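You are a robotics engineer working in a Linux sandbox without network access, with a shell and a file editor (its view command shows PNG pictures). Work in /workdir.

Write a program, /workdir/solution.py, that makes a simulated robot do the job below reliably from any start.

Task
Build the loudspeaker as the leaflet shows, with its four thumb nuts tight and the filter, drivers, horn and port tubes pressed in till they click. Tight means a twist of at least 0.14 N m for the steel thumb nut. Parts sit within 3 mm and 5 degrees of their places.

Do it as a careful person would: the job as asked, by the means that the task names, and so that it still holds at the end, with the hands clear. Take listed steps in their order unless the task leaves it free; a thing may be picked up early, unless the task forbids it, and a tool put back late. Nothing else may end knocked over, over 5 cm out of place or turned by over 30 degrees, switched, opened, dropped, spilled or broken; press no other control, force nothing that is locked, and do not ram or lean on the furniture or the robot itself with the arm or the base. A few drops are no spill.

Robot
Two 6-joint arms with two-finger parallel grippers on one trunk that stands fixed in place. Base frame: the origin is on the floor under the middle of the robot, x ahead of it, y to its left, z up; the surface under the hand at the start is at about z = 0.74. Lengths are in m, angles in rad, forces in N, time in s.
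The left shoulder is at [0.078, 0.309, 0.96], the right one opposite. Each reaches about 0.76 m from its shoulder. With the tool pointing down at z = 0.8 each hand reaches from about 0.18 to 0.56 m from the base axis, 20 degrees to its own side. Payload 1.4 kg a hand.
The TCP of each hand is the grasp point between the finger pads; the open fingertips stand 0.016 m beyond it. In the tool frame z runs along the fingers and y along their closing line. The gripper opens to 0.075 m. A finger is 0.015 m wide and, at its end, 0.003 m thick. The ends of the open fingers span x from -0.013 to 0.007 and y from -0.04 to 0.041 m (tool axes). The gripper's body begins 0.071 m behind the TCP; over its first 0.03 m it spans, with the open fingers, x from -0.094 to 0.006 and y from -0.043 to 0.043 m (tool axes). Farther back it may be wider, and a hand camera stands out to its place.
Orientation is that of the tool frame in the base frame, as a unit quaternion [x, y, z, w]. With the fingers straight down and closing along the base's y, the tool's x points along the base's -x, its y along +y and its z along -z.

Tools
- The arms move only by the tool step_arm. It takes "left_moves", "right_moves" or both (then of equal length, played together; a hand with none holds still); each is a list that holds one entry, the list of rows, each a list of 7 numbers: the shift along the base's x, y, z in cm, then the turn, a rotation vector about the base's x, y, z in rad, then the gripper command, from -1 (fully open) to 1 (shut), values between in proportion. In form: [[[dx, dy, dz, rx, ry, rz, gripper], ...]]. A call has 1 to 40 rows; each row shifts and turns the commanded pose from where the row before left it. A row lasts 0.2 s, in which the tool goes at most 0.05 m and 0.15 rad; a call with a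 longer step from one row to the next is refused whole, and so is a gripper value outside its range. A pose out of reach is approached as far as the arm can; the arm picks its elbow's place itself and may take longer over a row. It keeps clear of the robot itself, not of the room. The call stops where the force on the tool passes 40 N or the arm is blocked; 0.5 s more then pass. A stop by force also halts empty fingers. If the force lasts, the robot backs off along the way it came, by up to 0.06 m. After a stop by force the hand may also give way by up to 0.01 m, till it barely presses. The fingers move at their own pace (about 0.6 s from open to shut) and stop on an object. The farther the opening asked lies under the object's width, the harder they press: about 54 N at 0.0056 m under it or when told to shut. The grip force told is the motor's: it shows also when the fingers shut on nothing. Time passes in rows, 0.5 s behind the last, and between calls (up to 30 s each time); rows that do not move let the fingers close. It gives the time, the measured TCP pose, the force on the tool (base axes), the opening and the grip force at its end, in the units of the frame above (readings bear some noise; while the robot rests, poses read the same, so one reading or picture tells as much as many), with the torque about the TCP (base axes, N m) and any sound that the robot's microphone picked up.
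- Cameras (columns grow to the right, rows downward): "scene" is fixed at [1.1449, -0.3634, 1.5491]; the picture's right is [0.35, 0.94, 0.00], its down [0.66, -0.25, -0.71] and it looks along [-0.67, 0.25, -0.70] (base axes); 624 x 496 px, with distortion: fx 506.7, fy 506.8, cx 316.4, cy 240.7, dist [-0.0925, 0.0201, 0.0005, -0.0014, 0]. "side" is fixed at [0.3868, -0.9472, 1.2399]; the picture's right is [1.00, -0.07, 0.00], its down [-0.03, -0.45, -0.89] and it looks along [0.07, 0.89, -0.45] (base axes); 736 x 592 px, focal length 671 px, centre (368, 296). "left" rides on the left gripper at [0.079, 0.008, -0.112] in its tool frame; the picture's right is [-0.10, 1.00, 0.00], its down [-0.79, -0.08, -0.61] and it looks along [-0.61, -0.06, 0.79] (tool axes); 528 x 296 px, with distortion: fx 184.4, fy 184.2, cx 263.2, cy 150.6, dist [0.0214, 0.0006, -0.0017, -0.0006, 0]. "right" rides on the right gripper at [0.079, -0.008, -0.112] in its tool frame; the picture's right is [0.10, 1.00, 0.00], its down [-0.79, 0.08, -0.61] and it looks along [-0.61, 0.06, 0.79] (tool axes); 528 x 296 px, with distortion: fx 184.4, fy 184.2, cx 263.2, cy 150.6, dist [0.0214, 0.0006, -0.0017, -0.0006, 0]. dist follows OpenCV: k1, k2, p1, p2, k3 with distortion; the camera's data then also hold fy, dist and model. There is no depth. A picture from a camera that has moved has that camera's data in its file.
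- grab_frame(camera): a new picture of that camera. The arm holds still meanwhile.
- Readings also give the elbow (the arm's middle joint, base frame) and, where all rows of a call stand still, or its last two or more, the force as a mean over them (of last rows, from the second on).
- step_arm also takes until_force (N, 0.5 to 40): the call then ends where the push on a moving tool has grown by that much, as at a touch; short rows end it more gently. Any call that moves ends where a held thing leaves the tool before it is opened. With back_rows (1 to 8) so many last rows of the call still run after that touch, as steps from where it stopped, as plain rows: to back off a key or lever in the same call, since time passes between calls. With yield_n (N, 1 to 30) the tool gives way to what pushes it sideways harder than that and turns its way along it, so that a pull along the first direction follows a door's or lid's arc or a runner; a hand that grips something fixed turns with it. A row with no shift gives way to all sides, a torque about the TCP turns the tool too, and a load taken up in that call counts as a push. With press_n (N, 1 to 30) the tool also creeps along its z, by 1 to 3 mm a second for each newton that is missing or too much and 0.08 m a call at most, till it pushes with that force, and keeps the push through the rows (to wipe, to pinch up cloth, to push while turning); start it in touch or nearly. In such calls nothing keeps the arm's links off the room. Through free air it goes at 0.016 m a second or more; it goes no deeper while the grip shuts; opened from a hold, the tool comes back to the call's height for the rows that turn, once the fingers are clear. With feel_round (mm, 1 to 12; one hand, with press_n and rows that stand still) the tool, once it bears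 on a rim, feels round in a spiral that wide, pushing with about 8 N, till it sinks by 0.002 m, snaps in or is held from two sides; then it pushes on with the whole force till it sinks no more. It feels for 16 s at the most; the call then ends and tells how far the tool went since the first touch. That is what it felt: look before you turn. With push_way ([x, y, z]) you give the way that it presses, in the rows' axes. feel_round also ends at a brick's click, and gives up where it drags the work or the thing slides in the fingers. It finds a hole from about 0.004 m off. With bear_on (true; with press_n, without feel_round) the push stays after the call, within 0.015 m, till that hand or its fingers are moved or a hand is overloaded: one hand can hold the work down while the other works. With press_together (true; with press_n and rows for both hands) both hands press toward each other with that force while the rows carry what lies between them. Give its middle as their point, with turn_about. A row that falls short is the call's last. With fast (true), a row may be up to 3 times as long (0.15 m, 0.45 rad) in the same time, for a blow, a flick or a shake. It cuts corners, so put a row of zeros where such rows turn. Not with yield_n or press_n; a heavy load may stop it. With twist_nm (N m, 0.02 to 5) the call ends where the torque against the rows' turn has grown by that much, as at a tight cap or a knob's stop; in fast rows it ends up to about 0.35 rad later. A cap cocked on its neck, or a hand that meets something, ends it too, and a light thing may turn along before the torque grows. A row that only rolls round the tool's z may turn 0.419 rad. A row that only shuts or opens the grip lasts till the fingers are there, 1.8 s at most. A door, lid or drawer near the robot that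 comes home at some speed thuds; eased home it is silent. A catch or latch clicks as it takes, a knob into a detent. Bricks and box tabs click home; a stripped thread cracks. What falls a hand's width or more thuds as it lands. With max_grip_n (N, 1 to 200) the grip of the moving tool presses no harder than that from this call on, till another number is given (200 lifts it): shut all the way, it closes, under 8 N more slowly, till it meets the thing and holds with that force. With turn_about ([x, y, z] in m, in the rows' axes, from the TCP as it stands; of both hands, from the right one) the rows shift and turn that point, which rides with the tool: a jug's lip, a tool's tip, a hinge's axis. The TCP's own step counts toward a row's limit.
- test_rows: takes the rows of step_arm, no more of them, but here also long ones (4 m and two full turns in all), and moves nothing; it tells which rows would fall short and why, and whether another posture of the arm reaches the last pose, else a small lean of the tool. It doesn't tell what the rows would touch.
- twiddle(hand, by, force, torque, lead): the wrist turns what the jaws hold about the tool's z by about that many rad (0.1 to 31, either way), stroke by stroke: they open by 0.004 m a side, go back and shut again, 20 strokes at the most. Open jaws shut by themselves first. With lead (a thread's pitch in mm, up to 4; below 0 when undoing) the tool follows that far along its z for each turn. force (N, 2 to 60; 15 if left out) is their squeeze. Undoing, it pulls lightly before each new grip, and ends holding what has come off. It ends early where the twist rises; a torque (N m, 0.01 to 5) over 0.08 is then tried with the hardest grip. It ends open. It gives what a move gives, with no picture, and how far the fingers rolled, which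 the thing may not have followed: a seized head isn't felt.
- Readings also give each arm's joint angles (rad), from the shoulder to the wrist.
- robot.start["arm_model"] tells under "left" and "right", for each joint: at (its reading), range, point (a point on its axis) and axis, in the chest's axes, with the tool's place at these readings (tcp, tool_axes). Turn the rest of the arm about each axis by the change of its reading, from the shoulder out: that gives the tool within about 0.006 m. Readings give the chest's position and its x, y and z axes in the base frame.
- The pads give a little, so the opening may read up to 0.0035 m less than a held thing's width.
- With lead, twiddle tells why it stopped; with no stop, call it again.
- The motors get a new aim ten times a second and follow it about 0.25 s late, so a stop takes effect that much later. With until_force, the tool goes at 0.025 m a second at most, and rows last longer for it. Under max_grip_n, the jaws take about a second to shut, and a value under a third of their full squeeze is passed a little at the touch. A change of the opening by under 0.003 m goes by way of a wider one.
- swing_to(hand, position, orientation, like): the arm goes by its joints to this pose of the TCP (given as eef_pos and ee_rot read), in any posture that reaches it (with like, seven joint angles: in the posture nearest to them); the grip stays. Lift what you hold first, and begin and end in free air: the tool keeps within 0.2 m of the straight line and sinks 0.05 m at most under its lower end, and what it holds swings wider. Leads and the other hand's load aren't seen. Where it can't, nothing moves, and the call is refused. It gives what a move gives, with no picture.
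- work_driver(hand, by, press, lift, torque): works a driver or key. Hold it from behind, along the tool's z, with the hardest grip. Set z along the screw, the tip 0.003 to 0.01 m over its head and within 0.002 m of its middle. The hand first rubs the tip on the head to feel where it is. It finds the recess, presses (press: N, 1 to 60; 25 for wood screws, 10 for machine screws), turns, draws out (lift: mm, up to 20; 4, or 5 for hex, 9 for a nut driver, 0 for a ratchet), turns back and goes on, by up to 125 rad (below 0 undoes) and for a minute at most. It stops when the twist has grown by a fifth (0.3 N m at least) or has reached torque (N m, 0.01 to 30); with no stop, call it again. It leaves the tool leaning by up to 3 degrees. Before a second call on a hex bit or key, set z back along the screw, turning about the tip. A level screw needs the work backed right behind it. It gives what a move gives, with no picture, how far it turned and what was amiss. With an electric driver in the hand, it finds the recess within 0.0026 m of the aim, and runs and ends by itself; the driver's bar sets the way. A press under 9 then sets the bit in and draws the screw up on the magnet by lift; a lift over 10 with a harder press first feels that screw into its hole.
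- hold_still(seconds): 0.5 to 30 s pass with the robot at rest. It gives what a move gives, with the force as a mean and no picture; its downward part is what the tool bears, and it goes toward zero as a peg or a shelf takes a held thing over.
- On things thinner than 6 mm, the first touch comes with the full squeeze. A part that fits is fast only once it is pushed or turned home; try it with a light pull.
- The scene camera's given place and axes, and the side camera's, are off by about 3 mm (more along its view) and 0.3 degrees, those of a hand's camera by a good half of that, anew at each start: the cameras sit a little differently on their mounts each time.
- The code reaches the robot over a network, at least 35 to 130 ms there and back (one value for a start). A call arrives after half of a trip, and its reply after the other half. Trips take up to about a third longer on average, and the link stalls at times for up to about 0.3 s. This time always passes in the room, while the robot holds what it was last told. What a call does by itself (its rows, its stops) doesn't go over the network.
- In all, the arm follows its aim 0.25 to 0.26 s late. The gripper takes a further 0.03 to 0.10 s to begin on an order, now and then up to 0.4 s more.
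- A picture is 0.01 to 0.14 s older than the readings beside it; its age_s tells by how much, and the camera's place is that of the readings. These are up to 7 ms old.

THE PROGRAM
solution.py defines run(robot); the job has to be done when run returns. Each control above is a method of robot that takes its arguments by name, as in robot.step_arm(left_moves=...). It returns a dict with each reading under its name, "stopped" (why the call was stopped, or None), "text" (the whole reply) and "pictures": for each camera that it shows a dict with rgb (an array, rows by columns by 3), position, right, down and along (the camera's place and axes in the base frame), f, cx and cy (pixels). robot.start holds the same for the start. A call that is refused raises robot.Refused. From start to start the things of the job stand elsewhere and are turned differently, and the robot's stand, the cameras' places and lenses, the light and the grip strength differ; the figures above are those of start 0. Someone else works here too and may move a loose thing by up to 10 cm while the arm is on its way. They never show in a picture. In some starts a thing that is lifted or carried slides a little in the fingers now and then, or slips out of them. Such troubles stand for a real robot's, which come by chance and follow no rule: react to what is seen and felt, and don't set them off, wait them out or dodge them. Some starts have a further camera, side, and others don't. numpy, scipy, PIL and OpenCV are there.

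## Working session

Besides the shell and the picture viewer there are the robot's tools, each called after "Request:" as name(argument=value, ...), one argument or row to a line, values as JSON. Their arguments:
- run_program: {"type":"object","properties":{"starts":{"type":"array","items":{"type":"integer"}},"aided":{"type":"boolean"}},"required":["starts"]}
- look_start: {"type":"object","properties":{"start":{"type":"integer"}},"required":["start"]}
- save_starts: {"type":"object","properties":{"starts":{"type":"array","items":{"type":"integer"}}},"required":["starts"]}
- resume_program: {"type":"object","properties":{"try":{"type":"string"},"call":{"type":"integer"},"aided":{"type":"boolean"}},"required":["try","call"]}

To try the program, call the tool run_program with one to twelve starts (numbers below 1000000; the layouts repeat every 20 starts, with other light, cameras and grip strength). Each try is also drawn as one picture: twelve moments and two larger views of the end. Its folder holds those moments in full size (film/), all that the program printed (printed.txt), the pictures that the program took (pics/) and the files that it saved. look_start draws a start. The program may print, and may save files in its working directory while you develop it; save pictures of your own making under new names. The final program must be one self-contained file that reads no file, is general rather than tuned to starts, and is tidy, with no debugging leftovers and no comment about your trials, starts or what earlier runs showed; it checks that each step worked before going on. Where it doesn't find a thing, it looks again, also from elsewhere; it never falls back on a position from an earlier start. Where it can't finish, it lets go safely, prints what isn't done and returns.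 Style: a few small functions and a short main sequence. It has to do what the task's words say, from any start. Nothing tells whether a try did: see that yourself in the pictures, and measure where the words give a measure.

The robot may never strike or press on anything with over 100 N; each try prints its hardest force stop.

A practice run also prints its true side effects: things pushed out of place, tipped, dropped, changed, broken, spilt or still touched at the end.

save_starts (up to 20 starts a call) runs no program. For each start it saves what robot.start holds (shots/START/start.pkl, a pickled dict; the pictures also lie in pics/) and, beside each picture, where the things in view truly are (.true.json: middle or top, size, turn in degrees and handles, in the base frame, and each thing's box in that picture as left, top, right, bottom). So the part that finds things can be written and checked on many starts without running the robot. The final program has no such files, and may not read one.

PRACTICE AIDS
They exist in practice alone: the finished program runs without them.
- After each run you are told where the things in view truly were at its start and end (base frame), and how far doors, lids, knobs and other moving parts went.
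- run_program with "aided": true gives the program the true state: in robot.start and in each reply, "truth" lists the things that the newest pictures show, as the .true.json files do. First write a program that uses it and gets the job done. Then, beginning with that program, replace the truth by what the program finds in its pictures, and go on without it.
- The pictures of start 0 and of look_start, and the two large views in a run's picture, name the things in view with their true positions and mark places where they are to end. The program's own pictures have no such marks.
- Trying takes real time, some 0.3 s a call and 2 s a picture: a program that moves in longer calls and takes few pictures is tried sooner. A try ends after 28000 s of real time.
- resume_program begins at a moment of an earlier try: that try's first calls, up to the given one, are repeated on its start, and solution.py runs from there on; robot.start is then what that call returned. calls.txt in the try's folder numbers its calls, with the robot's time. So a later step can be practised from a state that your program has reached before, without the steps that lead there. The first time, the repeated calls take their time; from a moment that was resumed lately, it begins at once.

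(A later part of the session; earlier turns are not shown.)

Request:
run_program(
  starts=[50,51,53,56,58,59,60,65],
  aided=true,
)

```text
start 50: the program ran to its end; ended at 317 s after 180 calls; force stops 0; side effects: none; picture: runs/018_start50/film.png
truly, at the start (base frame, m): plywood speaker cabinet middle [0.562, -0.083, 0.787], turned -82.0 degrees; plywood brace middle [0.618, -0.405, 0.78], turned -91.0 degrees; felt pad middle [0.559, -0.367, 0.758], turned -91.0 degrees; plywood brace middle [0.665, -0.405, 0.78], turned -91.0 degrees; felt pad middle [0.483, -0.366, 0.758], turned -91.0 degrees; speaker baffle middle [0.383, -0.08, 0.768], turned -90.0 degrees; filter module middle [0.52, -0.468, 0.761], turned -91.0 degrees; steel thumb nut middle [0.415, -0.33, 0.754], turned -91.0 degrees; steel thumb nut middle [0.415, -0.378, 0.754], turned -91.0 degrees; steel thumb nut middle [0.414, -0.426, 0.754], turned -91.0 degrees; steel thumb nut middle [0.414, -0.474, 0.754], turned -91.0 degrees; cone driver middle [0.467, 0.191, 0.77], turned -87.0 degrees; cone driver middle [0.463, 0.281, 0.77], turned -87.0 degrees; cone driver middle [0.562, 0.196, 0.77], turned -87.0 degrees; cone driver middle [0.558, 0.286, 0.77], turned -87.0 degrees; treble horn middle [0.66, 0.245, 0.77], turned -87.0 degrees
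truly, at the end (base frame, m): plywood speaker cabinet middle [0.562, -0.084, 0.787], turned -82.0 degrees; plywood brace middle [0.558, -0.052, 0.784], turned 8.0 degrees; felt pad middle [0.559, -0.367, 0.758], turned -91.0 degrees; plywood brace middle [0.567, -0.115, 0.784], turned 8.0 degrees; felt pad middle [0.547, 0.022, 0.762], turned 99.0 degrees; speaker baffle middle [0.383, -0.08, 0.768], turned -90.0 degrees; filter module middle [0.562, -0.084, 0.765], turned -82.0 degrees; steel thumb nut middle [0.415, -0.33, 0.754], turned -91.0 degrees; steel thumb nut middle [0.415, -0.378, 0.754], turned -91.0 degrees; steel thumb nut middle [0.414, -0.426, 0.754], turned -91.0 degrees; steel thumb nut middle [0.414, -0.474, 0.754], turned -91.0 degrees; cone driver middle [0.467, 0.191, 0.77], turned -87.0 degrees; cone driver middle [0.463, 0.281, 0.77], turned -87.0 degrees; cone driver middle [0.562, 0.196, 0.77], turned -87.0 degrees; cone driver middle [0.558, 0.286, 0.77], turned -87.0 degrees; treble horn middle [0.66, 0.245, 0.77], turned -87.0 degrees
Trying again: neither arm can bring the pad to its place.
Trying again: neither arm can bring the pad to its place.
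Trying again: neither arm can bring the pad to its place.
Trying again: neither arm can bring the pad to its place.
Trying again: neither arm can bring the pad to its place.
Trying again: neither arm can bring the pad to its place.
Trying again: neither arm can bring the pad to its place.
Trying again: neither arm can bring the pad to its place.
Stopped: the pad does not get into its place. Not fitted: pad, baffle, nut, nut, nut, nut, driver, driver, driver, driver, horn, port, port.

start 51: the program ran to its end; ended at 1049 s after 637 calls; force stops 0; side effects: none; picture: runs/018_start51/film.png
truly, at the start (base frame, m): plywood speaker cabinet middle [0.554, -0.075, 0.787], turned -95.0 degrees; plywood brace middle [0.623, -0.405, 0.78], turned -90.0 degrees; felt pad middle [0.563, -0.368, 0.758], turned -90.0 degrees; plywood brace middle [0.67, -0.405, 0.78], turned -90.0 degrees; felt pad middle [0.487, -0.368, 0.758], turned -90.0 degrees; speaker baffle middle [0.38, -0.078, 0.768], turned -89.0 degrees; filter module middle [0.525, -0.469, 0.761], turned -90.0 degrees; steel thumb nut middle [0.419, -0.333, 0.754], turned -90.0 degrees; steel thumb nut middle [0.419, -0.381, 0.754], turned -90.0 degrees; steel thumb nut middle [0.419, -0.429, 0.754], turned -90.0 degrees; steel thumb nut middle [0.419, -0.477, 0.754], turned -90.0 degrees; cone driver middle [0.45, 0.205, 0.77], turned -90.0 degrees; cone driver middle [0.45, 0.295, 0.77], turned -90.0 degrees; cone driver middle [0.545, 0.205, 0.77], turned -90.0 degrees; cone driver middle [0.545, 0.295, 0.77], turned -90.0 degrees; treble horn middle [0.645, 0.25, 0.77], turned -90.0 degrees
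truly, at the end (base frame, m): plywood speaker cabinet middle [0.554, -0.075, 0.787], turned -95.0 degrees; plywood brace middle [0.551, -0.107, 0.784], turned -5.0 degrees; felt pad middle [0.544, -0.181, 0.762], turned 84.0 degrees; plywood brace middle [0.557, -0.044, 0.784], turned -5.0 degrees; felt pad middle [0.564, 0.032, 0.762], turned 85.0 degrees; speaker baffle middle [0.379, -0.087, 0.768], turned -88.0 degrees; filter module middle [0.554, -0.075, 0.765], turned -96.0 degrees; steel thumb nut middle [0.42, -0.332, 0.754], turned -90.0 degrees; steel thumb nut middle [0.42, -0.38, 0.754], turned -90.0 degrees; steel thumb nut middle [0.42, -0.429, 0.754], turned -90.0 degrees; steel thumb nut middle [0.421, -0.476, 0.754], turned -90.0 degrees; cone driver middle [0.45, 0.205, 0.77], turned -90.0 degrees; cone driver middle [0.45, 0.295, 0.77], turned -90.0 degrees; cone driver middle [0.545, 0.205, 0.77], turned -90.0 degrees; cone driver middle [0.545, 0.295, 0.77], turned -90.0 degrees; treble horn middle [0.645, 0.25, 0.77], turned -90.0 degrees
Trying again: the filter is not where it was.
Trying again: the brace does not go in.
Trying again: the brace is not in the fingers.
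Trying again: the cabinet is not where it was.
Trying again: the cabinet is not where it was.
Trying again: the cabinet is not where it was.
Trying again: the cabinet is not where it was.
Trying again: the cabinet is not where it was.
Trying again: the cabinet is not where it was.
Trying again: the cabinet is not where it was.
Trying again: the cabinet is not where it was.
Stopped: the baffle does not get into its place. Not fitted: baffle, nut, nut, nut, nut, driver, driver, driver, driver, horn, port, port.

start 53: the program ran to its end; ended at 683 s after 416 calls; force stops 0; side effects: none; picture: runs/018_start53/film.png
truly, at the start (base frame, m): plywood speaker cabinet middle [0.536, -0.074, 0.787], turned -92.0 degrees; plywood brace middle [0.623, -0.405, 0.78], turned -90.0 degrees; felt pad middle [0.563, -0.368, 0.758], turned -90.0 degrees; plywood brace middle [0.67, -0.405, 0.78], turned -90.0 degrees; felt pad middle [0.487, -0.368, 0.758], turned -90.0 degrees; speaker baffle middle [0.383, -0.08, 0.768], turned -90.0 degrees; filter module middle [0.525, -0.469, 0.761], turned -90.0 degrees; steel thumb nut middle [0.419, -0.333, 0.754], turned -90.0 degrees; steel thumb nut middle [0.419, -0.381, 0.754], turned -90.0 degrees; steel thumb nut middle [0.419, -0.429, 0.754], turned -90.0 degrees; steel thumb nut middle [0.419, -0.477, 0.754], turned -90.0 degrees; cone driver middle [0.45, 0.205, 0.77], turned -90.0 degrees; cone driver middle [0.45, 0.295, 0.77], turned -90.0 degrees; cone driver middle [0.545, 0.205, 0.77], turned -90.0 degrees; cone driver middle [0.545, 0.295, 0.77], turned -90.0 degrees; treble horn middle [0.645, 0.25, 0.77], turned -90.0 degrees
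truly, at the end (base frame, m): plywood speaker cabinet middle [0.536, -0.074, 0.787], turned -92.0 degrees; plywood brace middle [0.537, -0.043, 0.784], turned -2.0 degrees; felt pad middle [0.531, -0.18, 0.762], turned 87.0 degrees; plywood brace middle [0.535, -0.107, 0.784], turned -2.0 degrees; felt pad middle [0.541, 0.033, 0.762], turned 88.0 degrees; speaker baffle middle [0.386, -0.085, 0.768], turned -91.0 degrees; filter module middle [0.536, -0.074, 0.765], turned -93.0 degrees; steel thumb nut middle [0.419, -0.332, 0.754], turned -89.0 degrees; steel thumb nut middle [0.42, -0.38, 0.754], turned -89.0 degrees; steel thumb nut middle [0.421, -0.429, 0.754], turned -90.0 degrees; steel thumb nut middle [0.421, -0.476, 0.754], turned -89.0 degrees; cone driver middle [0.45, 0.205, 0.77], turned -90.0 degrees; cone driver middle [0.45, 0.295, 0.77], turned -90.0 degrees; cone driver middle [0.545, 0.205, 0.77], turned -90.0 degrees; cone driver middle [0.545, 0.295, 0.77], turned -90.0 degrees; treble horn middle [0.645, 0.25, 0.77], turned -90.0 degrees
Trying again: the pad is not where it was.
Trying again: the cabinet is not where it was.
Trying again: the cabinet is not where it was.
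Trying again: the cabinet is not where it was.
Trying again: the cabinet is not where it was.
Trying again: the cabinet is not where it was.
Trying again: the cabinet is not where it was.
Trying again: the cabinet is not where it was.
Trying again: the cabinet is not where it was.
Stopped: the baffle does not get into its place. Not fitted: baffle, nut, nut, nut, nut, driver, driver, driver, driver, horn, port, port.

start 56: the program ran to its end; ended at 666 s after 400 calls; force stops 0; side effects: none; picture: runs/018_start56/film.png
truly, at the start (base frame, m): plywood speaker cabinet middle [0.55, -0.082, 0.787], turned -89.0 degrees; plywood brace middle [0.623, -0.405, 0.78], turned -90.0 degrees; felt pad middle [0.563, -0.368, 0.758], turned -90.0 degrees; plywood brace middle [0.67, -0.405, 0.78], turned -90.0 degrees; felt pad middle [0.487, -0.368, 0.758], turned -90.0 degrees; speaker baffle middle [0.387, -0.085, 0.768], turned -90.0 degrees; filter module middle [0.525, -0.469, 0.761], turned -90.0 degrees; steel thumb nut middle [0.419, -0.333, 0.754], turned -90.0 degrees; steel thumb nut middle [0.419, -0.381, 0.754], turned -90.0 degrees; steel thumb nut middle [0.419, -0.429, 0.754], turned -90.0 degrees; steel thumb nut middle [0.419, -0.477, 0.754], turned -90.0 degrees; cone driver middle [0.44, 0.195, 0.77], turned -90.0 degrees; cone driver middle [0.44, 0.285, 0.77], turned -90.0 degrees; cone driver middle [0.535, 0.196, 0.77], turned -90.0 degrees; cone driver middle [0.535, 0.286, 0.77], turned -90.0 degrees; treble horn middle [0.635, 0.241, 0.77], turned -90.0 degrees
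truly, at the end (base frame, m): plywood speaker cabinet middle [0.55, -0.082, 0.787], turned -89.0 degrees; plywood brace middle [0.549, -0.051, 0.784], turned 1.0 degrees; felt pad middle [0.552, -0.189, 0.762], turned 91.0 degrees; plywood brace middle [0.55, -0.115, 0.784], turned 1.0 degrees; felt pad middle [0.548, 0.025, 0.762], turned 91.0 degrees; speaker baffle middle [0.396, -0.09, 0.768], turned -90.0 degrees; filter module middle [0.55, -0.082, 0.765], turned -89.0 degrees; steel thumb nut middle [0.419, -0.333, 0.754], turned -90.0 degrees; steel thumb nut middle [0.419, -0.381, 0.754], turned -90.0 degrees; steel thumb nut middle [0.42, -0.429, 0.754], turned -90.0 degrees; steel thumb nut middle [0.42, -0.477, 0.754], turned -90.0 degrees; cone driver middle [0.44, 0.195, 0.77], turned -90.0 degrees; cone driver middle [0.44, 0.285, 0.77], turned -90.0 degrees; cone driver middle [0.535, 0.196, 0.77], turned -90.0 degrees; cone driver middle [0.535, 0.286, 0.77], turned -90.0 degrees; treble horn middle [0.635, 0.241, 0.77], turned -90.0 degrees
Trying again: the cabinet is not where it was.
Trying again: the cabinet is not where it was.
Trying again: the cabinet is not where it was.
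Trying again: the cabinet is not where it was.
Trying again: the cabinet is not where it was.
Trying again: the cabinet is not where it was.
Trying again: the cabinet is not where it was.
Trying again: the cabinet is not where it was.
Stopped: the baffle does not get into its place. Not fitted: baffle, nut, nut, nut, nut, driver, driver, driver, driver, horn, port, port.

start 58: the program ran to its end; ended at 766 s after 461 calls; force stops 0; side effects: none; picture: runs/018_start58/film.png
truly, at the start (base frame, m): plywood speaker cabinet middle [0.559, -0.083, 0.787], turned -97.0 degrees; plywood brace middle [0.623, -0.405, 0.78], turned -90.0 degrees; felt pad middle [0.563, -0.368, 0.758], turned -90.0 degrees; plywood brace middle [0.67, -0.405, 0.78], turned -90.0 degrees; felt pad middle [0.487, -0.368, 0.758], turned -90.0 degrees; speaker baffle middle [0.383, -0.08, 0.768], turned -90.0 degrees; filter module middle [0.525, -0.469, 0.761], turned -90.0 degrees; steel thumb nut middle [0.419, -0.333, 0.754], turned -90.0 degrees; steel thumb nut middle [0.419, -0.381, 0.754], turned -90.0 degrees; steel thumb nut middle [0.419, -0.429, 0.754], turned -90.0 degrees; steel thumb nut middle [0.419, -0.477, 0.754], turned -90.0 degrees; cone driver middle [0.45, 0.205, 0.77], turned -90.0 degrees; cone driver middle [0.45, 0.295, 0.77], turned -90.0 degrees; cone driver middle [0.545, 0.205, 0.77], turned -90.0 degrees; cone driver middle [0.545, 0.295, 0.77], turned -90.0 degrees; treble horn middle [0.645, 0.25, 0.77], turned -90.0 degrees
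truly, at the end (base frame, m): plywood speaker cabinet middle [0.559, -0.083, 0.787], turned -97.0 degrees; plywood brace middle [0.563, -0.052, 0.784], turned -7.0 degrees; felt pad middle [0.545, -0.189, 0.762], turned 83.0 degrees; plywood brace middle [0.555, -0.115, 0.784], turned -7.0 degrees; felt pad middle [0.571, 0.023, 0.762], turned 83.0 degrees; speaker baffle middle [0.394, -0.076, 0.768], turned -90.0 degrees; filter module middle [0.559, -0.083, 0.765], turned -97.0 degrees; steel thumb nut middle [0.419, -0.333, 0.754], turned -90.0 degrees; steel thumb nut middle [0.419, -0.381, 0.754], turned -90.0 degrees; steel thumb nut middle [0.419, -0.429, 0.754], turned -90.0 degrees; steel thumb nut middle [0.419, -0.477, 0.754], turned -90.0 degrees; cone driver middle [0.45, 0.205, 0.77], turned -90.0 degrees; cone driver middle [0.45, 0.295, 0.77], turned -90.0 degrees; cone driver middle [0.545, 0.205, 0.77], turned -90.0 degrees; cone driver middle [0.545, 0.295, 0.77], turned -90.0 degrees; treble horn middle [0.645, 0.25, 0.77], turned -90.0 degrees
Trying again: the cabinet is not where it was.
Trying again: the cabinet is not where it was.
Trying again: the cabinet is not where it was.
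Trying again: the cabinet is not where it was.
Trying again: the cabinet is not where it was.
Trying again: the cabinet is not where it was.
Trying again: the cabinet is not where it was.
Trying again: the cabinet is not where it was.
Stopped: the baffle does not get into its place. Not fitted: baffle, nut, nut, nut, nut, driver, driver, driver, driver, horn, port, port.

start 59: the program ran to its end; ended at 613 s after 369 calls; force stops 10, the hardest at 40 N; side effects: none; picture: runs/018_start59/film.png
truly, at the start (base frame, m): plywood speaker cabinet middle [0.563, -0.069, 0.787], turned -95.0 degrees; plywood brace middle [0.623, -0.405, 0.78], turned -90.0 degrees; felt pad middle [0.563, -0.368, 0.758], turned -90.0 degrees; plywood brace middle [0.67, -0.405, 0.78], turned -90.0 degrees; felt pad middle [0.487, -0.368, 0.758], turned -90.0 degrees; speaker baffle middle [0.383, -0.08, 0.768], turned -90.0 degrees; filter module middle [0.525, -0.469, 0.761], turned -90.0 degrees; steel thumb nut middle [0.419, -0.333, 0.754], turned -90.0 degrees; steel thumb nut middle [0.419, -0.381, 0.754], turned -90.0 degrees; steel thumb nut middle [0.419, -0.429, 0.754], turned -90.0 degrees; steel thumb nut middle [0.419, -0.477, 0.754], turned -90.0 degrees; cone driver middle [0.45, 0.205, 0.77], turned -90.0 degrees; cone driver middle [0.45, 0.295, 0.77], turned -90.0 degrees; cone driver middle [0.545, 0.205, 0.77], turned -90.0 degrees; cone driver middle [0.545, 0.295, 0.77], turned -90.0 degrees; treble horn middle [0.645, 0.25, 0.77], turned -90.0 degrees
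truly, at the end (base frame, m): plywood speaker cabinet middle [0.563, -0.069, 0.787], turned -95.0 degrees; plywood brace middle [0.566, -0.037, 0.784], turned -5.0 degrees; felt pad middle [0.563, -0.367, 0.758], turned -90.0 degrees; plywood brace middle [0.559, -0.101, 0.784], turned -5.0 degrees; felt pad middle [0.375, 0.006, 0.783], turned 95.0 degrees; speaker baffle middle [0.383, -0.08, 0.768], turned -90.0 degrees; filter module middle [0.563, -0.069, 0.765], turned -96.0 degrees; steel thumb nut middle [0.419, -0.333, 0.754], turned -90.0 degrees; steel thumb nut middle [0.419, -0.381, 0.754], turned -90.0 degrees; steel thumb nut middle [0.419, -0.429, 0.754], turned -90.0 degrees; steel thumb nut middle [0.42, -0.477, 0.754], turned -90.0 degrees; cone driver middle [0.45, 0.205, 0.77], turned -90.0 degrees; cone driver middle [0.45, 0.295, 0.77], turned -90.0 degrees; cone driver middle [0.545, 0.205, 0.77], turned -90.0 degrees; cone driver middle [0.545, 0.295, 0.77], turned -90.0 degrees; treble horn middle [0.645, 0.25, 0.77], turned -90.0 degrees
Trying again: the brace is not in the fingers.
Trying again: the left arm could not go on: stopped in row 2 (left hand): the force on the tool passed its limit at 40 N (the readings are from after the stop); the commanded pose is now the measured one.
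Trying again: the cabinet is not where it was.
Trying again: the cabinet is not where it was.
Trying again: the cabinet is not where it was.
Trying again: the cabinet is not where it was.
Trying again: the cabinet is not where it was.
Trying again: the cabinet is not where it was.
Stopped: the pad does not get into its place. Not fitted: pad, pad, baffle, nut, nut, nut, nut, driver, driver, driver, driver, horn, port, port.

start 60: the program ran to its end; ended at 703 s after 432 calls; force stops 0; side effects: none; picture: runs/018_start60/film.png
truly, at the start (base frame, m): plywood speaker cabinet middle [0.557, -0.079, 0.787], turned -94.0 degrees; plywood brace middle [0.623, -0.405, 0.78], turned -90.0 degrees; felt pad middle [0.563, -0.368, 0.758], turned -90.0 degrees; plywood brace middle [0.67, -0.405, 0.78], turned -90.0 degrees; felt pad middle [0.487, -0.368, 0.758], turned -90.0 degrees; speaker baffle middle [0.396, -0.08, 0.768], turned -91.0 degrees; filter module middle [0.525, -0.469, 0.761], turned -90.0 degrees; steel thumb nut middle [0.419, -0.333, 0.754], turned -90.0 degrees; steel thumb nut middle [0.419, -0.381, 0.754], turned -90.0 degrees; steel thumb nut middle [0.419, -0.429, 0.754], turned -90.0 degrees; steel thumb nut middle [0.419, -0.477, 0.754], turned -90.0 degrees; cone driver middle [0.45, 0.205, 0.77], turned -90.0 degrees; cone driver middle [0.45, 0.295, 0.77], turned -90.0 degrees; cone driver middle [0.545, 0.205, 0.77], turned -90.0 degrees; cone driver middle [0.545, 0.295, 0.77], turned -90.0 degrees; treble horn middle [0.645, 0.25, 0.77], turned -90.0 degrees
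truly, at the end (base frame, m): plywood speaker cabinet middle [0.557, -0.079, 0.787], turned -94.0 degrees; plywood brace middle [0.559, -0.047, 0.784], turned -4.0 degrees; felt pad middle [0.549, -0.186, 0.762], turned 86.0 degrees; plywood brace middle [0.554, -0.111, 0.784], turned -4.0 degrees; felt pad middle [0.564, 0.027, 0.762], turned 86.0 degrees; speaker baffle middle [0.396, -0.081, 0.768], turned -90.0 degrees; filter module middle [0.557, -0.079, 0.765], turned -94.0 degrees; steel thumb nut middle [0.42, -0.333, 0.754], turned -90.0 degrees; steel thumb nut middle [0.42, -0.381, 0.754], turned -90.0 degrees; steel thumb nut middle [0.42, -0.429, 0.754], turned -90.0 degrees; steel thumb nut middle [0.421, -0.477, 0.754], turned -89.0 degrees; cone driver middle [0.45, 0.205, 0.77], turned -90.0 degrees; cone driver middle [0.45, 0.295, 0.77], turned -90.0 degrees; cone driver middle [0.545, 0.205, 0.77], turned -90.0 degrees; cone driver middle [0.545, 0.295, 0.77], turned -90.0 degrees; treble horn middle [0.645, 0.25, 0.77], turned -90.0 degrees
Trying again: the cabinet is not where it was.
Trying again: the cabinet is not where it was.
Trying again: the cabinet is not where it was.
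Trying again: the cabinet is not where it was.
Trying again: the cabinet is not where it was.
Trying again: the cabinet is not where it was.
Trying again: the cabinet is not where it was.
Trying again: the cabinet is not where it was.
Stopped: the baffle does not get into its place. Not fitted: baffle, nut, nut, nut, nut, driver, driver, driver, driver, horn, port, port.

start 65: the program ran to its end; ended at 656 s after 408 calls; force stops 0; side effects: none; picture: runs/018_start65/film.png
truly, at the start (base frame, m): plywood speaker cabinet middle [0.543, -0.07, 0.787], turned -93.0 degrees; plywood brace middle [0.623, -0.405, 0.78], turned -90.0 degrees; felt pad middle [0.563, -0.368, 0.758], turned -90.0 degrees; plywood brace middle [0.67, -0.405, 0.78], turned -90.0 degrees; felt pad middle [0.487, -0.368, 0.758], turned -90.0 degrees; speaker baffle middle [0.379, -0.093, 0.768], turned -90.0 degrees; filter module middle [0.525, -0.469, 0.761], turned -90.0 degrees; steel thumb nut middle [0.419, -0.333, 0.754], turned -90.0 degrees; steel thumb nut middle [0.419, -0.381, 0.754], turned -90.0 degrees; steel thumb nut middle [0.419, -0.429, 0.754], turned -90.0 degrees; steel thumb nut middle [0.419, -0.477, 0.754], turned -90.0 degrees; cone driver middle [0.439, 0.2, 0.77], turned -90.0 degrees; cone driver middle [0.439, 0.29, 0.77], turned -90.0 degrees; cone driver middle [0.534, 0.201, 0.77], turned -90.0 degrees; cone driver middle [0.534, 0.291, 0.77], turned -90.0 degrees; treble horn middle [0.634, 0.246, 0.77], turned -90.0 degrees
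truly, at the end (base frame, m): plywood speaker cabinet middle [0.543, -0.07, 0.787], turned -93.0 degrees; plywood brace middle [0.544, -0.038, 0.784], turned -3.0 degrees; felt pad middle [0.535, -0.176, 0.762], turned 86.0 degrees; plywood brace middle [0.541, -0.102, 0.784], turned -3.0 degrees; felt pad middle [0.549, 0.038, 0.762], turned 87.0 degrees; speaker baffle middle [0.381, -0.095, 0.768], turned -90.0 degrees; filter module middle [0.543, -0.07, 0.765], turned -94.0 degrees; steel thumb nut middle [0.419, -0.333, 0.754], turned -90.0 degrees; steel thumb nut middle [0.419, -0.381, 0.754], turned -90.0 degrees; steel thumb nut middle [0.419, -0.429, 0.754], turned -90.0 degrees; steel thumb nut middle [0.42, -0.477, 0.754], turned -90.0 degrees; cone driver middle [0.439, 0.2, 0.77], turned -90.0 degrees; cone driver middle [0.439, 0.29, 0.77], turned -90.0 degrees; cone driver middle [0.534, 0.201, 0.77], turned -90.0 degrees; cone driver middle [0.534, 0.291, 0.77], turned -90.0 degrees; treble horn middle [0.634, 0.246, 0.77], turned -90.0 degrees
Trying again: the cabinet is not where it was.
Trying again: the cabinet is not where it was.
Trying again: the cabinet is not where it was.
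Trying again: the cabinet is not where it was.
Trying again: the cabinet is not where it was.
Trying again: the cabinet is not where it was.
Trying again: the cabinet is not where it was.
Trying again: the cabinet is not where it was.
Stopped: the baffle does not get into its place. Not fitted: baffle, nut, nut, nut, nut, driver, driver, driver, driver, horn, port, port.
```

```bash
cd /workdir && ls && wc -l src/*.py
```

```text
__pycache__
build.py
dev.py
dev_solution.py
dim.pkl
events.py
exp.py
f1.txt
f2.txt
feas.py
fing.pkl
fing2.pkl
fr.py
free.pkl
freefit.py
jerr.py
jl.py
kin.py
lib_dev.py
mock.py
old
ov.py
pics
poses.pkl
rec.py
replay.py
runs
shapes.py
shots
solution.py
src
start0
t.py
t2.py
tracing.py
v
vis.py
   75 src/a_geometry.py
  226 src/b_shapes.py
  264 src/c_vision.py
  286 src/d_arm.py
  152 src/e_bench.py
  120 src/f_plan.py
  125 src/g_find.py
  281 src/h_steps.py
   35 src/i_main.py
 1564 total
```

```bash
cd /workdir && cat src/a_geometry.py src/b_shapes.py
```

```text
"""Builds the loudspeaker of the leaflet.

The hand cameras match the edges of known shapes. Each picture refines both the places of the parts
and a model of the arm's own errors. Parts are set in by sight and touch, and each step is checked.
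"""
from collections import namedtuple
from copy import copy
from dataclasses import dataclass
from functools import cached_property
from itertools import islice

import cv2
import numpy as np
from scipy.linalg import block_diag
from scipy.spatial.transform import Rotation

MM, DEG = 0.001, np.pi / 180
CORNERS = [(1, 1), (-1, 1), (-1, -1), (1, -1)]


class Trouble(Exception):
    """A step did not work."""


# ---------------------------------------------------------------- poses (4 x 4) and twists (shift, turn)

def turn(vector):
    return cv2.Rodrigues(np.array(vector, float))[0]


def frame(position=(0, 0, 0), rotation=np.eye(3)):
    pose = np.eye(4)
    pose[:3, :3], pose[:3, 3] = rotation, position
    return pose


def flat(x, y, z, yaw=0.0):
    return frame((x, y, z), turn((0, 0, yaw)))


def inverse(pose):
    return frame(-pose[:3, :3].T @ pose[:3, 3], pose[:3, :3].T)


def apply(pose, points):
    return np.asarray(points) @ pose[:3, :3].T + pose[:3, 3]


def nudged(pose, twist):
    return frame(pose[:3, 3] + twist[:3], turn(twist[3:]) @ pose[:3, :3])


def raised(pose, height):
    return frame((0, 0, height)) @ pose


def twist_to(pose, goal):
    return np.r_[goal[:3, 3] - pose[:3, 3], Rotation.from_matrix(goal[:3, :3] @ pose[:3, :3].T).as_rotvec()]


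def yaw_of(pose):
    return np.arctan2(pose[1, 0], pose[0, 0])


def size(vector):
    return float(np.linalg.norm(vector))


def least_squares(matrix, vector):
    return np.linalg.solve(matrix.T @ matrix + 1e-6 * np.eye(6), matrix.T @ vector)


def spread(across, up, tilt, yaw):
    """Standard deviations of a twist, from mm and degrees."""
    return np.array([across * MM, across * MM, up * MM, tilt * DEG, tilt * DEG, yaw * DEG])
# ---------------------------------------------------------------- shapes

EDGE, DARK_LINE = 0, 1


class Shape:
    """Edges to look for and solids that hide them; given in mm from the middle of the foot, kept in m."""

    def __init__(self, step=3.0):
        self.step, self.marks = step, np.zeros((0, 8))
        self.boxes, self.drums, self.limbs, self.fitted = [], [], [], []

    def add(self, points, tangents, kind, weight):
        n = len(points)
        self.marks = np.vstack([self.marks, np.c_[points * MM, tangents * self.step * MM, [kind] * n, [weight] * n]])

    def line(self, a, b, kind=EDGE, weight=1.0):
        a, b = np.array(a, float), np.array(b, float)
        n = max(int(size(b - a) / self.step + 0.37) - 1, 1)
        self.add(a + np.outer(np.arange(1, n + 1) / (n + 1), b - a), np.tile((b - a) / size(b - a), (n, 1)), kind, weight)

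    def path(self, corners, **how):
        for a, b in zip(corners, corners[1:]):
            self.line(a, b, **how)

    def rect(self, x, y, z, at=(0, 0), **how):
        self.path([(at[0] + i * x, at[1] + j * y, z) for i, j in CORNERS + CORNERS[:1]], **how)

    def uprights(self, x, y, z0, z1, **how):
        for i, j in CORNERS:
            self.line((i * x, j * y, z0), (i * x, j * y, z1), **how)

    def ring(self, centre, radius, n, axes=(0, 1), weight=1.0):
        angle = np.arange(n)[:, None] * 2 * np.pi / n
        u, v = np.eye(3)[list(axes)]
        self.add(centre + radius * (np.cos(angle) * u + np.sin(angle) * v), np.cos(angle) * v - np.sin(angle) * u, EDGE, weight)

    def box(self, a, b):
        self.boxes.append(((np.minimum(a, b) + 0.3) * MM, (np.maximum(a, b) - 0.3) * MM))

    def drum(self, radius, z0, z1, at=(0, 0), limbs=0, weight=1.0):
        self.drums.append(np.array([*at, radius - 0.3, z0 + 0.3, z1 - 0.3]) * MM)
        self.limbs += [[at[0] * MM, at[1] * MM, z * MM, radius * MM, weight] for z in np.linspace(z0, z1, limbs + 2)[1:-1]]

    def outline(self, eye):
        """The marks as seen from eye, with the sides of the drums and the parts fitted to this one."""
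        marks = [self.marks]
        if self.limbs:
            limbs = np.array(self.limbs * 2)
            to_eye = eye[:2] - limbs[:, :2]
            half = np.arccos(np.minimum(limbs[:, 3] / np.linalg.norm(to_eye, axis=1), 1))
            angle = np.arctan2(to_eye[:, 1], to_eye[:, 0]) + half * np.repeat([1, -1], len(self.limbs))
            xy = limbs[:, :2] + limbs[:, 3:4] * np.c_[np.cos(angle), np.sin(angle)]
            marks.append(np.c_[xy, limbs[:, 2], [[0, 0, self.step * MM, EDGE]] * len(xy), limbs[:, 4]])
        for shape, pose in self.fitted:
            own = shape.outline(apply(inverse(pose), eye))
            marks.append(np.c_[apply(pose, own[:, :3]), own[:, 3:6] @ pose[:3, :3].T, own[:, 6:]])
        return np.vstack(marks)

    def hides(self, pose, eye, points):
        eye, points = apply(inverse(pose), eye), apply(inverse(pose), points)
        way = points - eye + 1e-12
        hidden = np.zeros(len(points), bool)
        for low, high in self.boxes:
            a, b = (low - eye) / way, (high - eye) / way
            hidden |= np.minimum(a, b).max(1).clip(0) < np.minimum(np.maximum(a, b).min(1), 1)
        for x, y, radius, z0, z1 in self.drums:
            off, level = eye[:2] - (x, y), (way[:, :2] ** 2).sum(1)
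            middle = -(way[:, :2] @ off) / level
            half = np.sqrt(np.maximum(middle ** 2 - (off @ off - radius ** 2) / level, 0))
            a, b = (z0 - eye[2]) / way[:, 2], (z1 - eye[2]) / way[:, 2]
            hidden |= np.maximum(middle - half, np.minimum(a, b)).clip(0) < np.minimum(middle + half, np.maximum(a, b)).clip(None, 1)
        for shape, place in self.fitted:
            hidden |= shape.hides(place, eye, points)
        return hidden

    def distance(self, pose, points):
        """How far each point is from the solids; below zero inside."""
        points = apply(inverse(pose), points)
        outside = [np.maximum(low - points, points - high) for low, high in self.boxes]
        outside += [np.c_[np.hypot(points[:, 0] - x, points[:, 1] - y) - radius, np.maximum(z0 - points[:, 2], points[:, 2] - z1)]
                    for x, y, radius, z0, z1 in self.drums]
        return np.min([np.ones(len(points))] + [np.linalg.norm(d.clip(0), axis=1) + d.max(1).clip(None, 0) for d in outside]
                      + [shape.distance(place, points) for shape, place in self.fitted], axis=0)


def cabinet_shape():
    s, top = Shape(4), 77.5
    s.rect(65, 200, top)
    s.rect(65, 200, 0, weight=0.3)
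    s.uprights(65, 200, 0, top, weight=0.5)
    s.path([(-65, -65, 36.2), (-65, 65, 36.2), (-65, 65, 52.7), (-65, -65, 52.7), (-65, -65, 36.2)])
    s.rect(52.4, 187.4, 12.2, weight=0.3)
    s.rect(31.5, 19.85, 14.1, kind=DARK_LINE, weight=2)
    s.box((-65, -200, 0), (65, 200, 12.2))
    for k in (1, -1):
        s.line((k * 52.4, -171.8, top), (k * 52.4, 171.8, top))
        s.line((-36.7, k * 187.4, top), (36.7, k * 187.4, top))
        s.box((k * 52.4, -200, 0), (k * 65, 200, top))
        s.box((-65, k * 187.4, 0), (65, k * 200, top))
    for i, j in CORNERS:
        post = [(i * 52.4, j * 171.8), (i * 36.7, j * 171.8), (i * 36.7, j * 187.4)]
        s.path([(*xy, top) for xy in post])
        for xy in post:
            s.line((*xy, 12.2), (*xy, top), weight=0.5)
        s.box((*post[0], 0), (*post[2], top))
        s.drum(2.55, top, 95, (i * 46.2, j * 181), limbs=4, weight=0.5)
        for y in (24.2, 29.1, 34.8, 39.7):
            s.line((i * 46, j * y, 12.2), (i * 46, j * y, 58), weight=0.3)
    return s


def baffle_shape():
    s = Shape(4)
    s.rect(65, 200, 9)
    s.rect(65, 200, 0)
    s.box((-65, -200, 0), (65, 200, 9))
    s.rect(20.2, 20.2, 9, at=(16, 0))
    for i, j in CORNERS:
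        s.ring((i * 46, j * 181, 9), 3.3, 8)
    for j in (1, -1):
        s.ring((16, j * 63, 9), 22.7, 32)
        s.ring((16, j * 125, 9), 22.7, 32)
        s.ring((-36, j * 94, 9), 12.1, 20)
    return s


def tray_shape(x, y, outward):
    """A tray, and the room beyond it, where other things stand."""
    s = Shape(5)
    s.rect(x, y, 8)
    s.box((-300, outward * (y + 27), 0), (300, outward * 400, 100))
    return s


def block_shape(x, y, z):
    s = Shape()
    s.rect(x, y, z)
    s.rect(x, y, 0)
    s.uprights(x, y, 0, z)
    s.box((-x, -y, 0), (x, y, z))
    return s


def brace_shape():
    s = block_shape(3, 52.5, 63.4)
    for i, j in CORNERS:
        s.ring((3 * i, 25 * j, 31.3), 11, 20, axes=(1, 2))
    return s


def pad_shape():
    s, x, y, z, bevel = Shape(), 25.2, 50.05, 19.75, 3.8
    for level in (0, z):
        s.rect(x - bevel, y - bevel, level)
    for k in (1, -1):
        for level in (bevel, z - bevel):
            s.line((k * x, bevel - y, level), (k * x, y - bevel, level))
            s.line((bevel - x, k * y, level), (x - bevel, k * y, level))
    for inset in bevel * (1 - np.eye(3)):
        s.box(inset - (x, y, 0), (x, y, z) - inset)
    return s


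def nut_shape():
    s = Shape()
    s.ring((0, 0, 12.55), 10.75, 24)
    s.ring((0, 0, 12.55), 2.7, 8)
    s.ring((0, 0, 0), 10.75, 24, weight=0.5)
    s.drum(10.75, 0, 12.55, limbs=3)
    return s


def driver_shape():
    s = Shape()
    s.ring((0, 0, 44.25), 26.95, 48)
    s.ring((0, 0, 44.25), 22.1, 48)
    s.ring((0, 0, 35.85), 26.95, 48)
    s.ring((0, 0, 0), 18.3, 32, weight=0.5)
    s.drum(26.95, 35.85, 44.25, limbs=2)
    s.drum(18.3, 0, 15, limbs=4)
    s.drum(19, 15, 35.85)
    return s


def horn_shape():
    s = Shape()
    s.rect(25, 25, 44)
    s.rect(25, 25, 35.6)
    s.uprights(25, 25, 35.6, 44)
    s.box((-25, -25, 35.6), (25, 25, 44))
    s.drum(15, 0, 35.6)
    return s


def port_shape():
    s = Shape()
    s.ring((0, 0, 43.25), 16.1, 32)
    s.ring((0, 0, 43.25), 11.5, 24, weight=0.3)
    s.ring((0, 0, 35.4), 16.1, 32)
    s.ring((0, 0, 0), 11.55, 24)
    s.drum(16.1, 35.4, 43.25, limbs=2)
    s.drum(11.55, 0, 35.4, limbs=10)
    return s


SHAPES = {'baffle': baffle_shape(), 'filter': block_shape(29.9, 17.75, 24.95),
          'brace': brace_shape(), 'pad': pad_shape(), 'nut': nut_shape(),
          'driver': driver_shape(), 'horn': horn_shape(), 'port': port_shape(),
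          'right tray': tray_shape(145.5, 92.6, -1), 'left tray': tray_shape(136, 90.8, 1)}

# The two fingers as their camera sees them: x, y outward from the pad, z in the tool's frame, in mm.
FINGERS = {-1: [(-45.4, 2.3, -30.1), (-7.5, 0.3, 13.2), (4, 1.2, 17.3), (7, 2.4, 11.8), (8, 6.6, -15.6), (7.2, 22.7, -51.9), (5.1, 24.3, -68.6)],
           1: [(-44.6, 1.4, -30.8), (-7.1, -0.2, 13.9), (3.4, 0.8, 17.2), (6.6, 1.5, 12.8), (7.7, 5.5, -15), (7.9, 22.7, -56.3), (4.7, 25.7, -61.5)]}


def hand_balls(opening):
    """Balls that fill the hand and the room that it needs around it: x, y, z and radius in the tool's frame, in m."""
    def chain(*balls):
        return np.vstack([np.linspace(a, b, int(size(np.subtract(a, b)) / 7) + 2) for a, b in zip(balls, balls[1:])])

    finger = chain((-93, 22, -54, 3), (-70, 16, -45, 3), (-45, 10, -30, 2), (-7.5, 3, 13, 0), (4.5, 3, 16, 0), (7, 3, 11, 0),
                   (7, 6, -15, 1), (7, 22, -52, 2), (7, 23, -70, 3), (-93, 22, -70, 3)) + (0, opening / 2 / MM, 0, 0)
    body = chain((0, 37, -77, 8), (0, -37, -77, 8), (-88, -37, -77, 8), (-88, 37, -77, 8))
    camera = np.vstack([chain((0, 0, -125, 16), (70, 0, -125, 16)), [(87, -8, -122, 22), (87, 8, -122, 22)]])
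    return np.vstack([finger, finger * (1, -1, 1, 1), body, camera]) * MM
```

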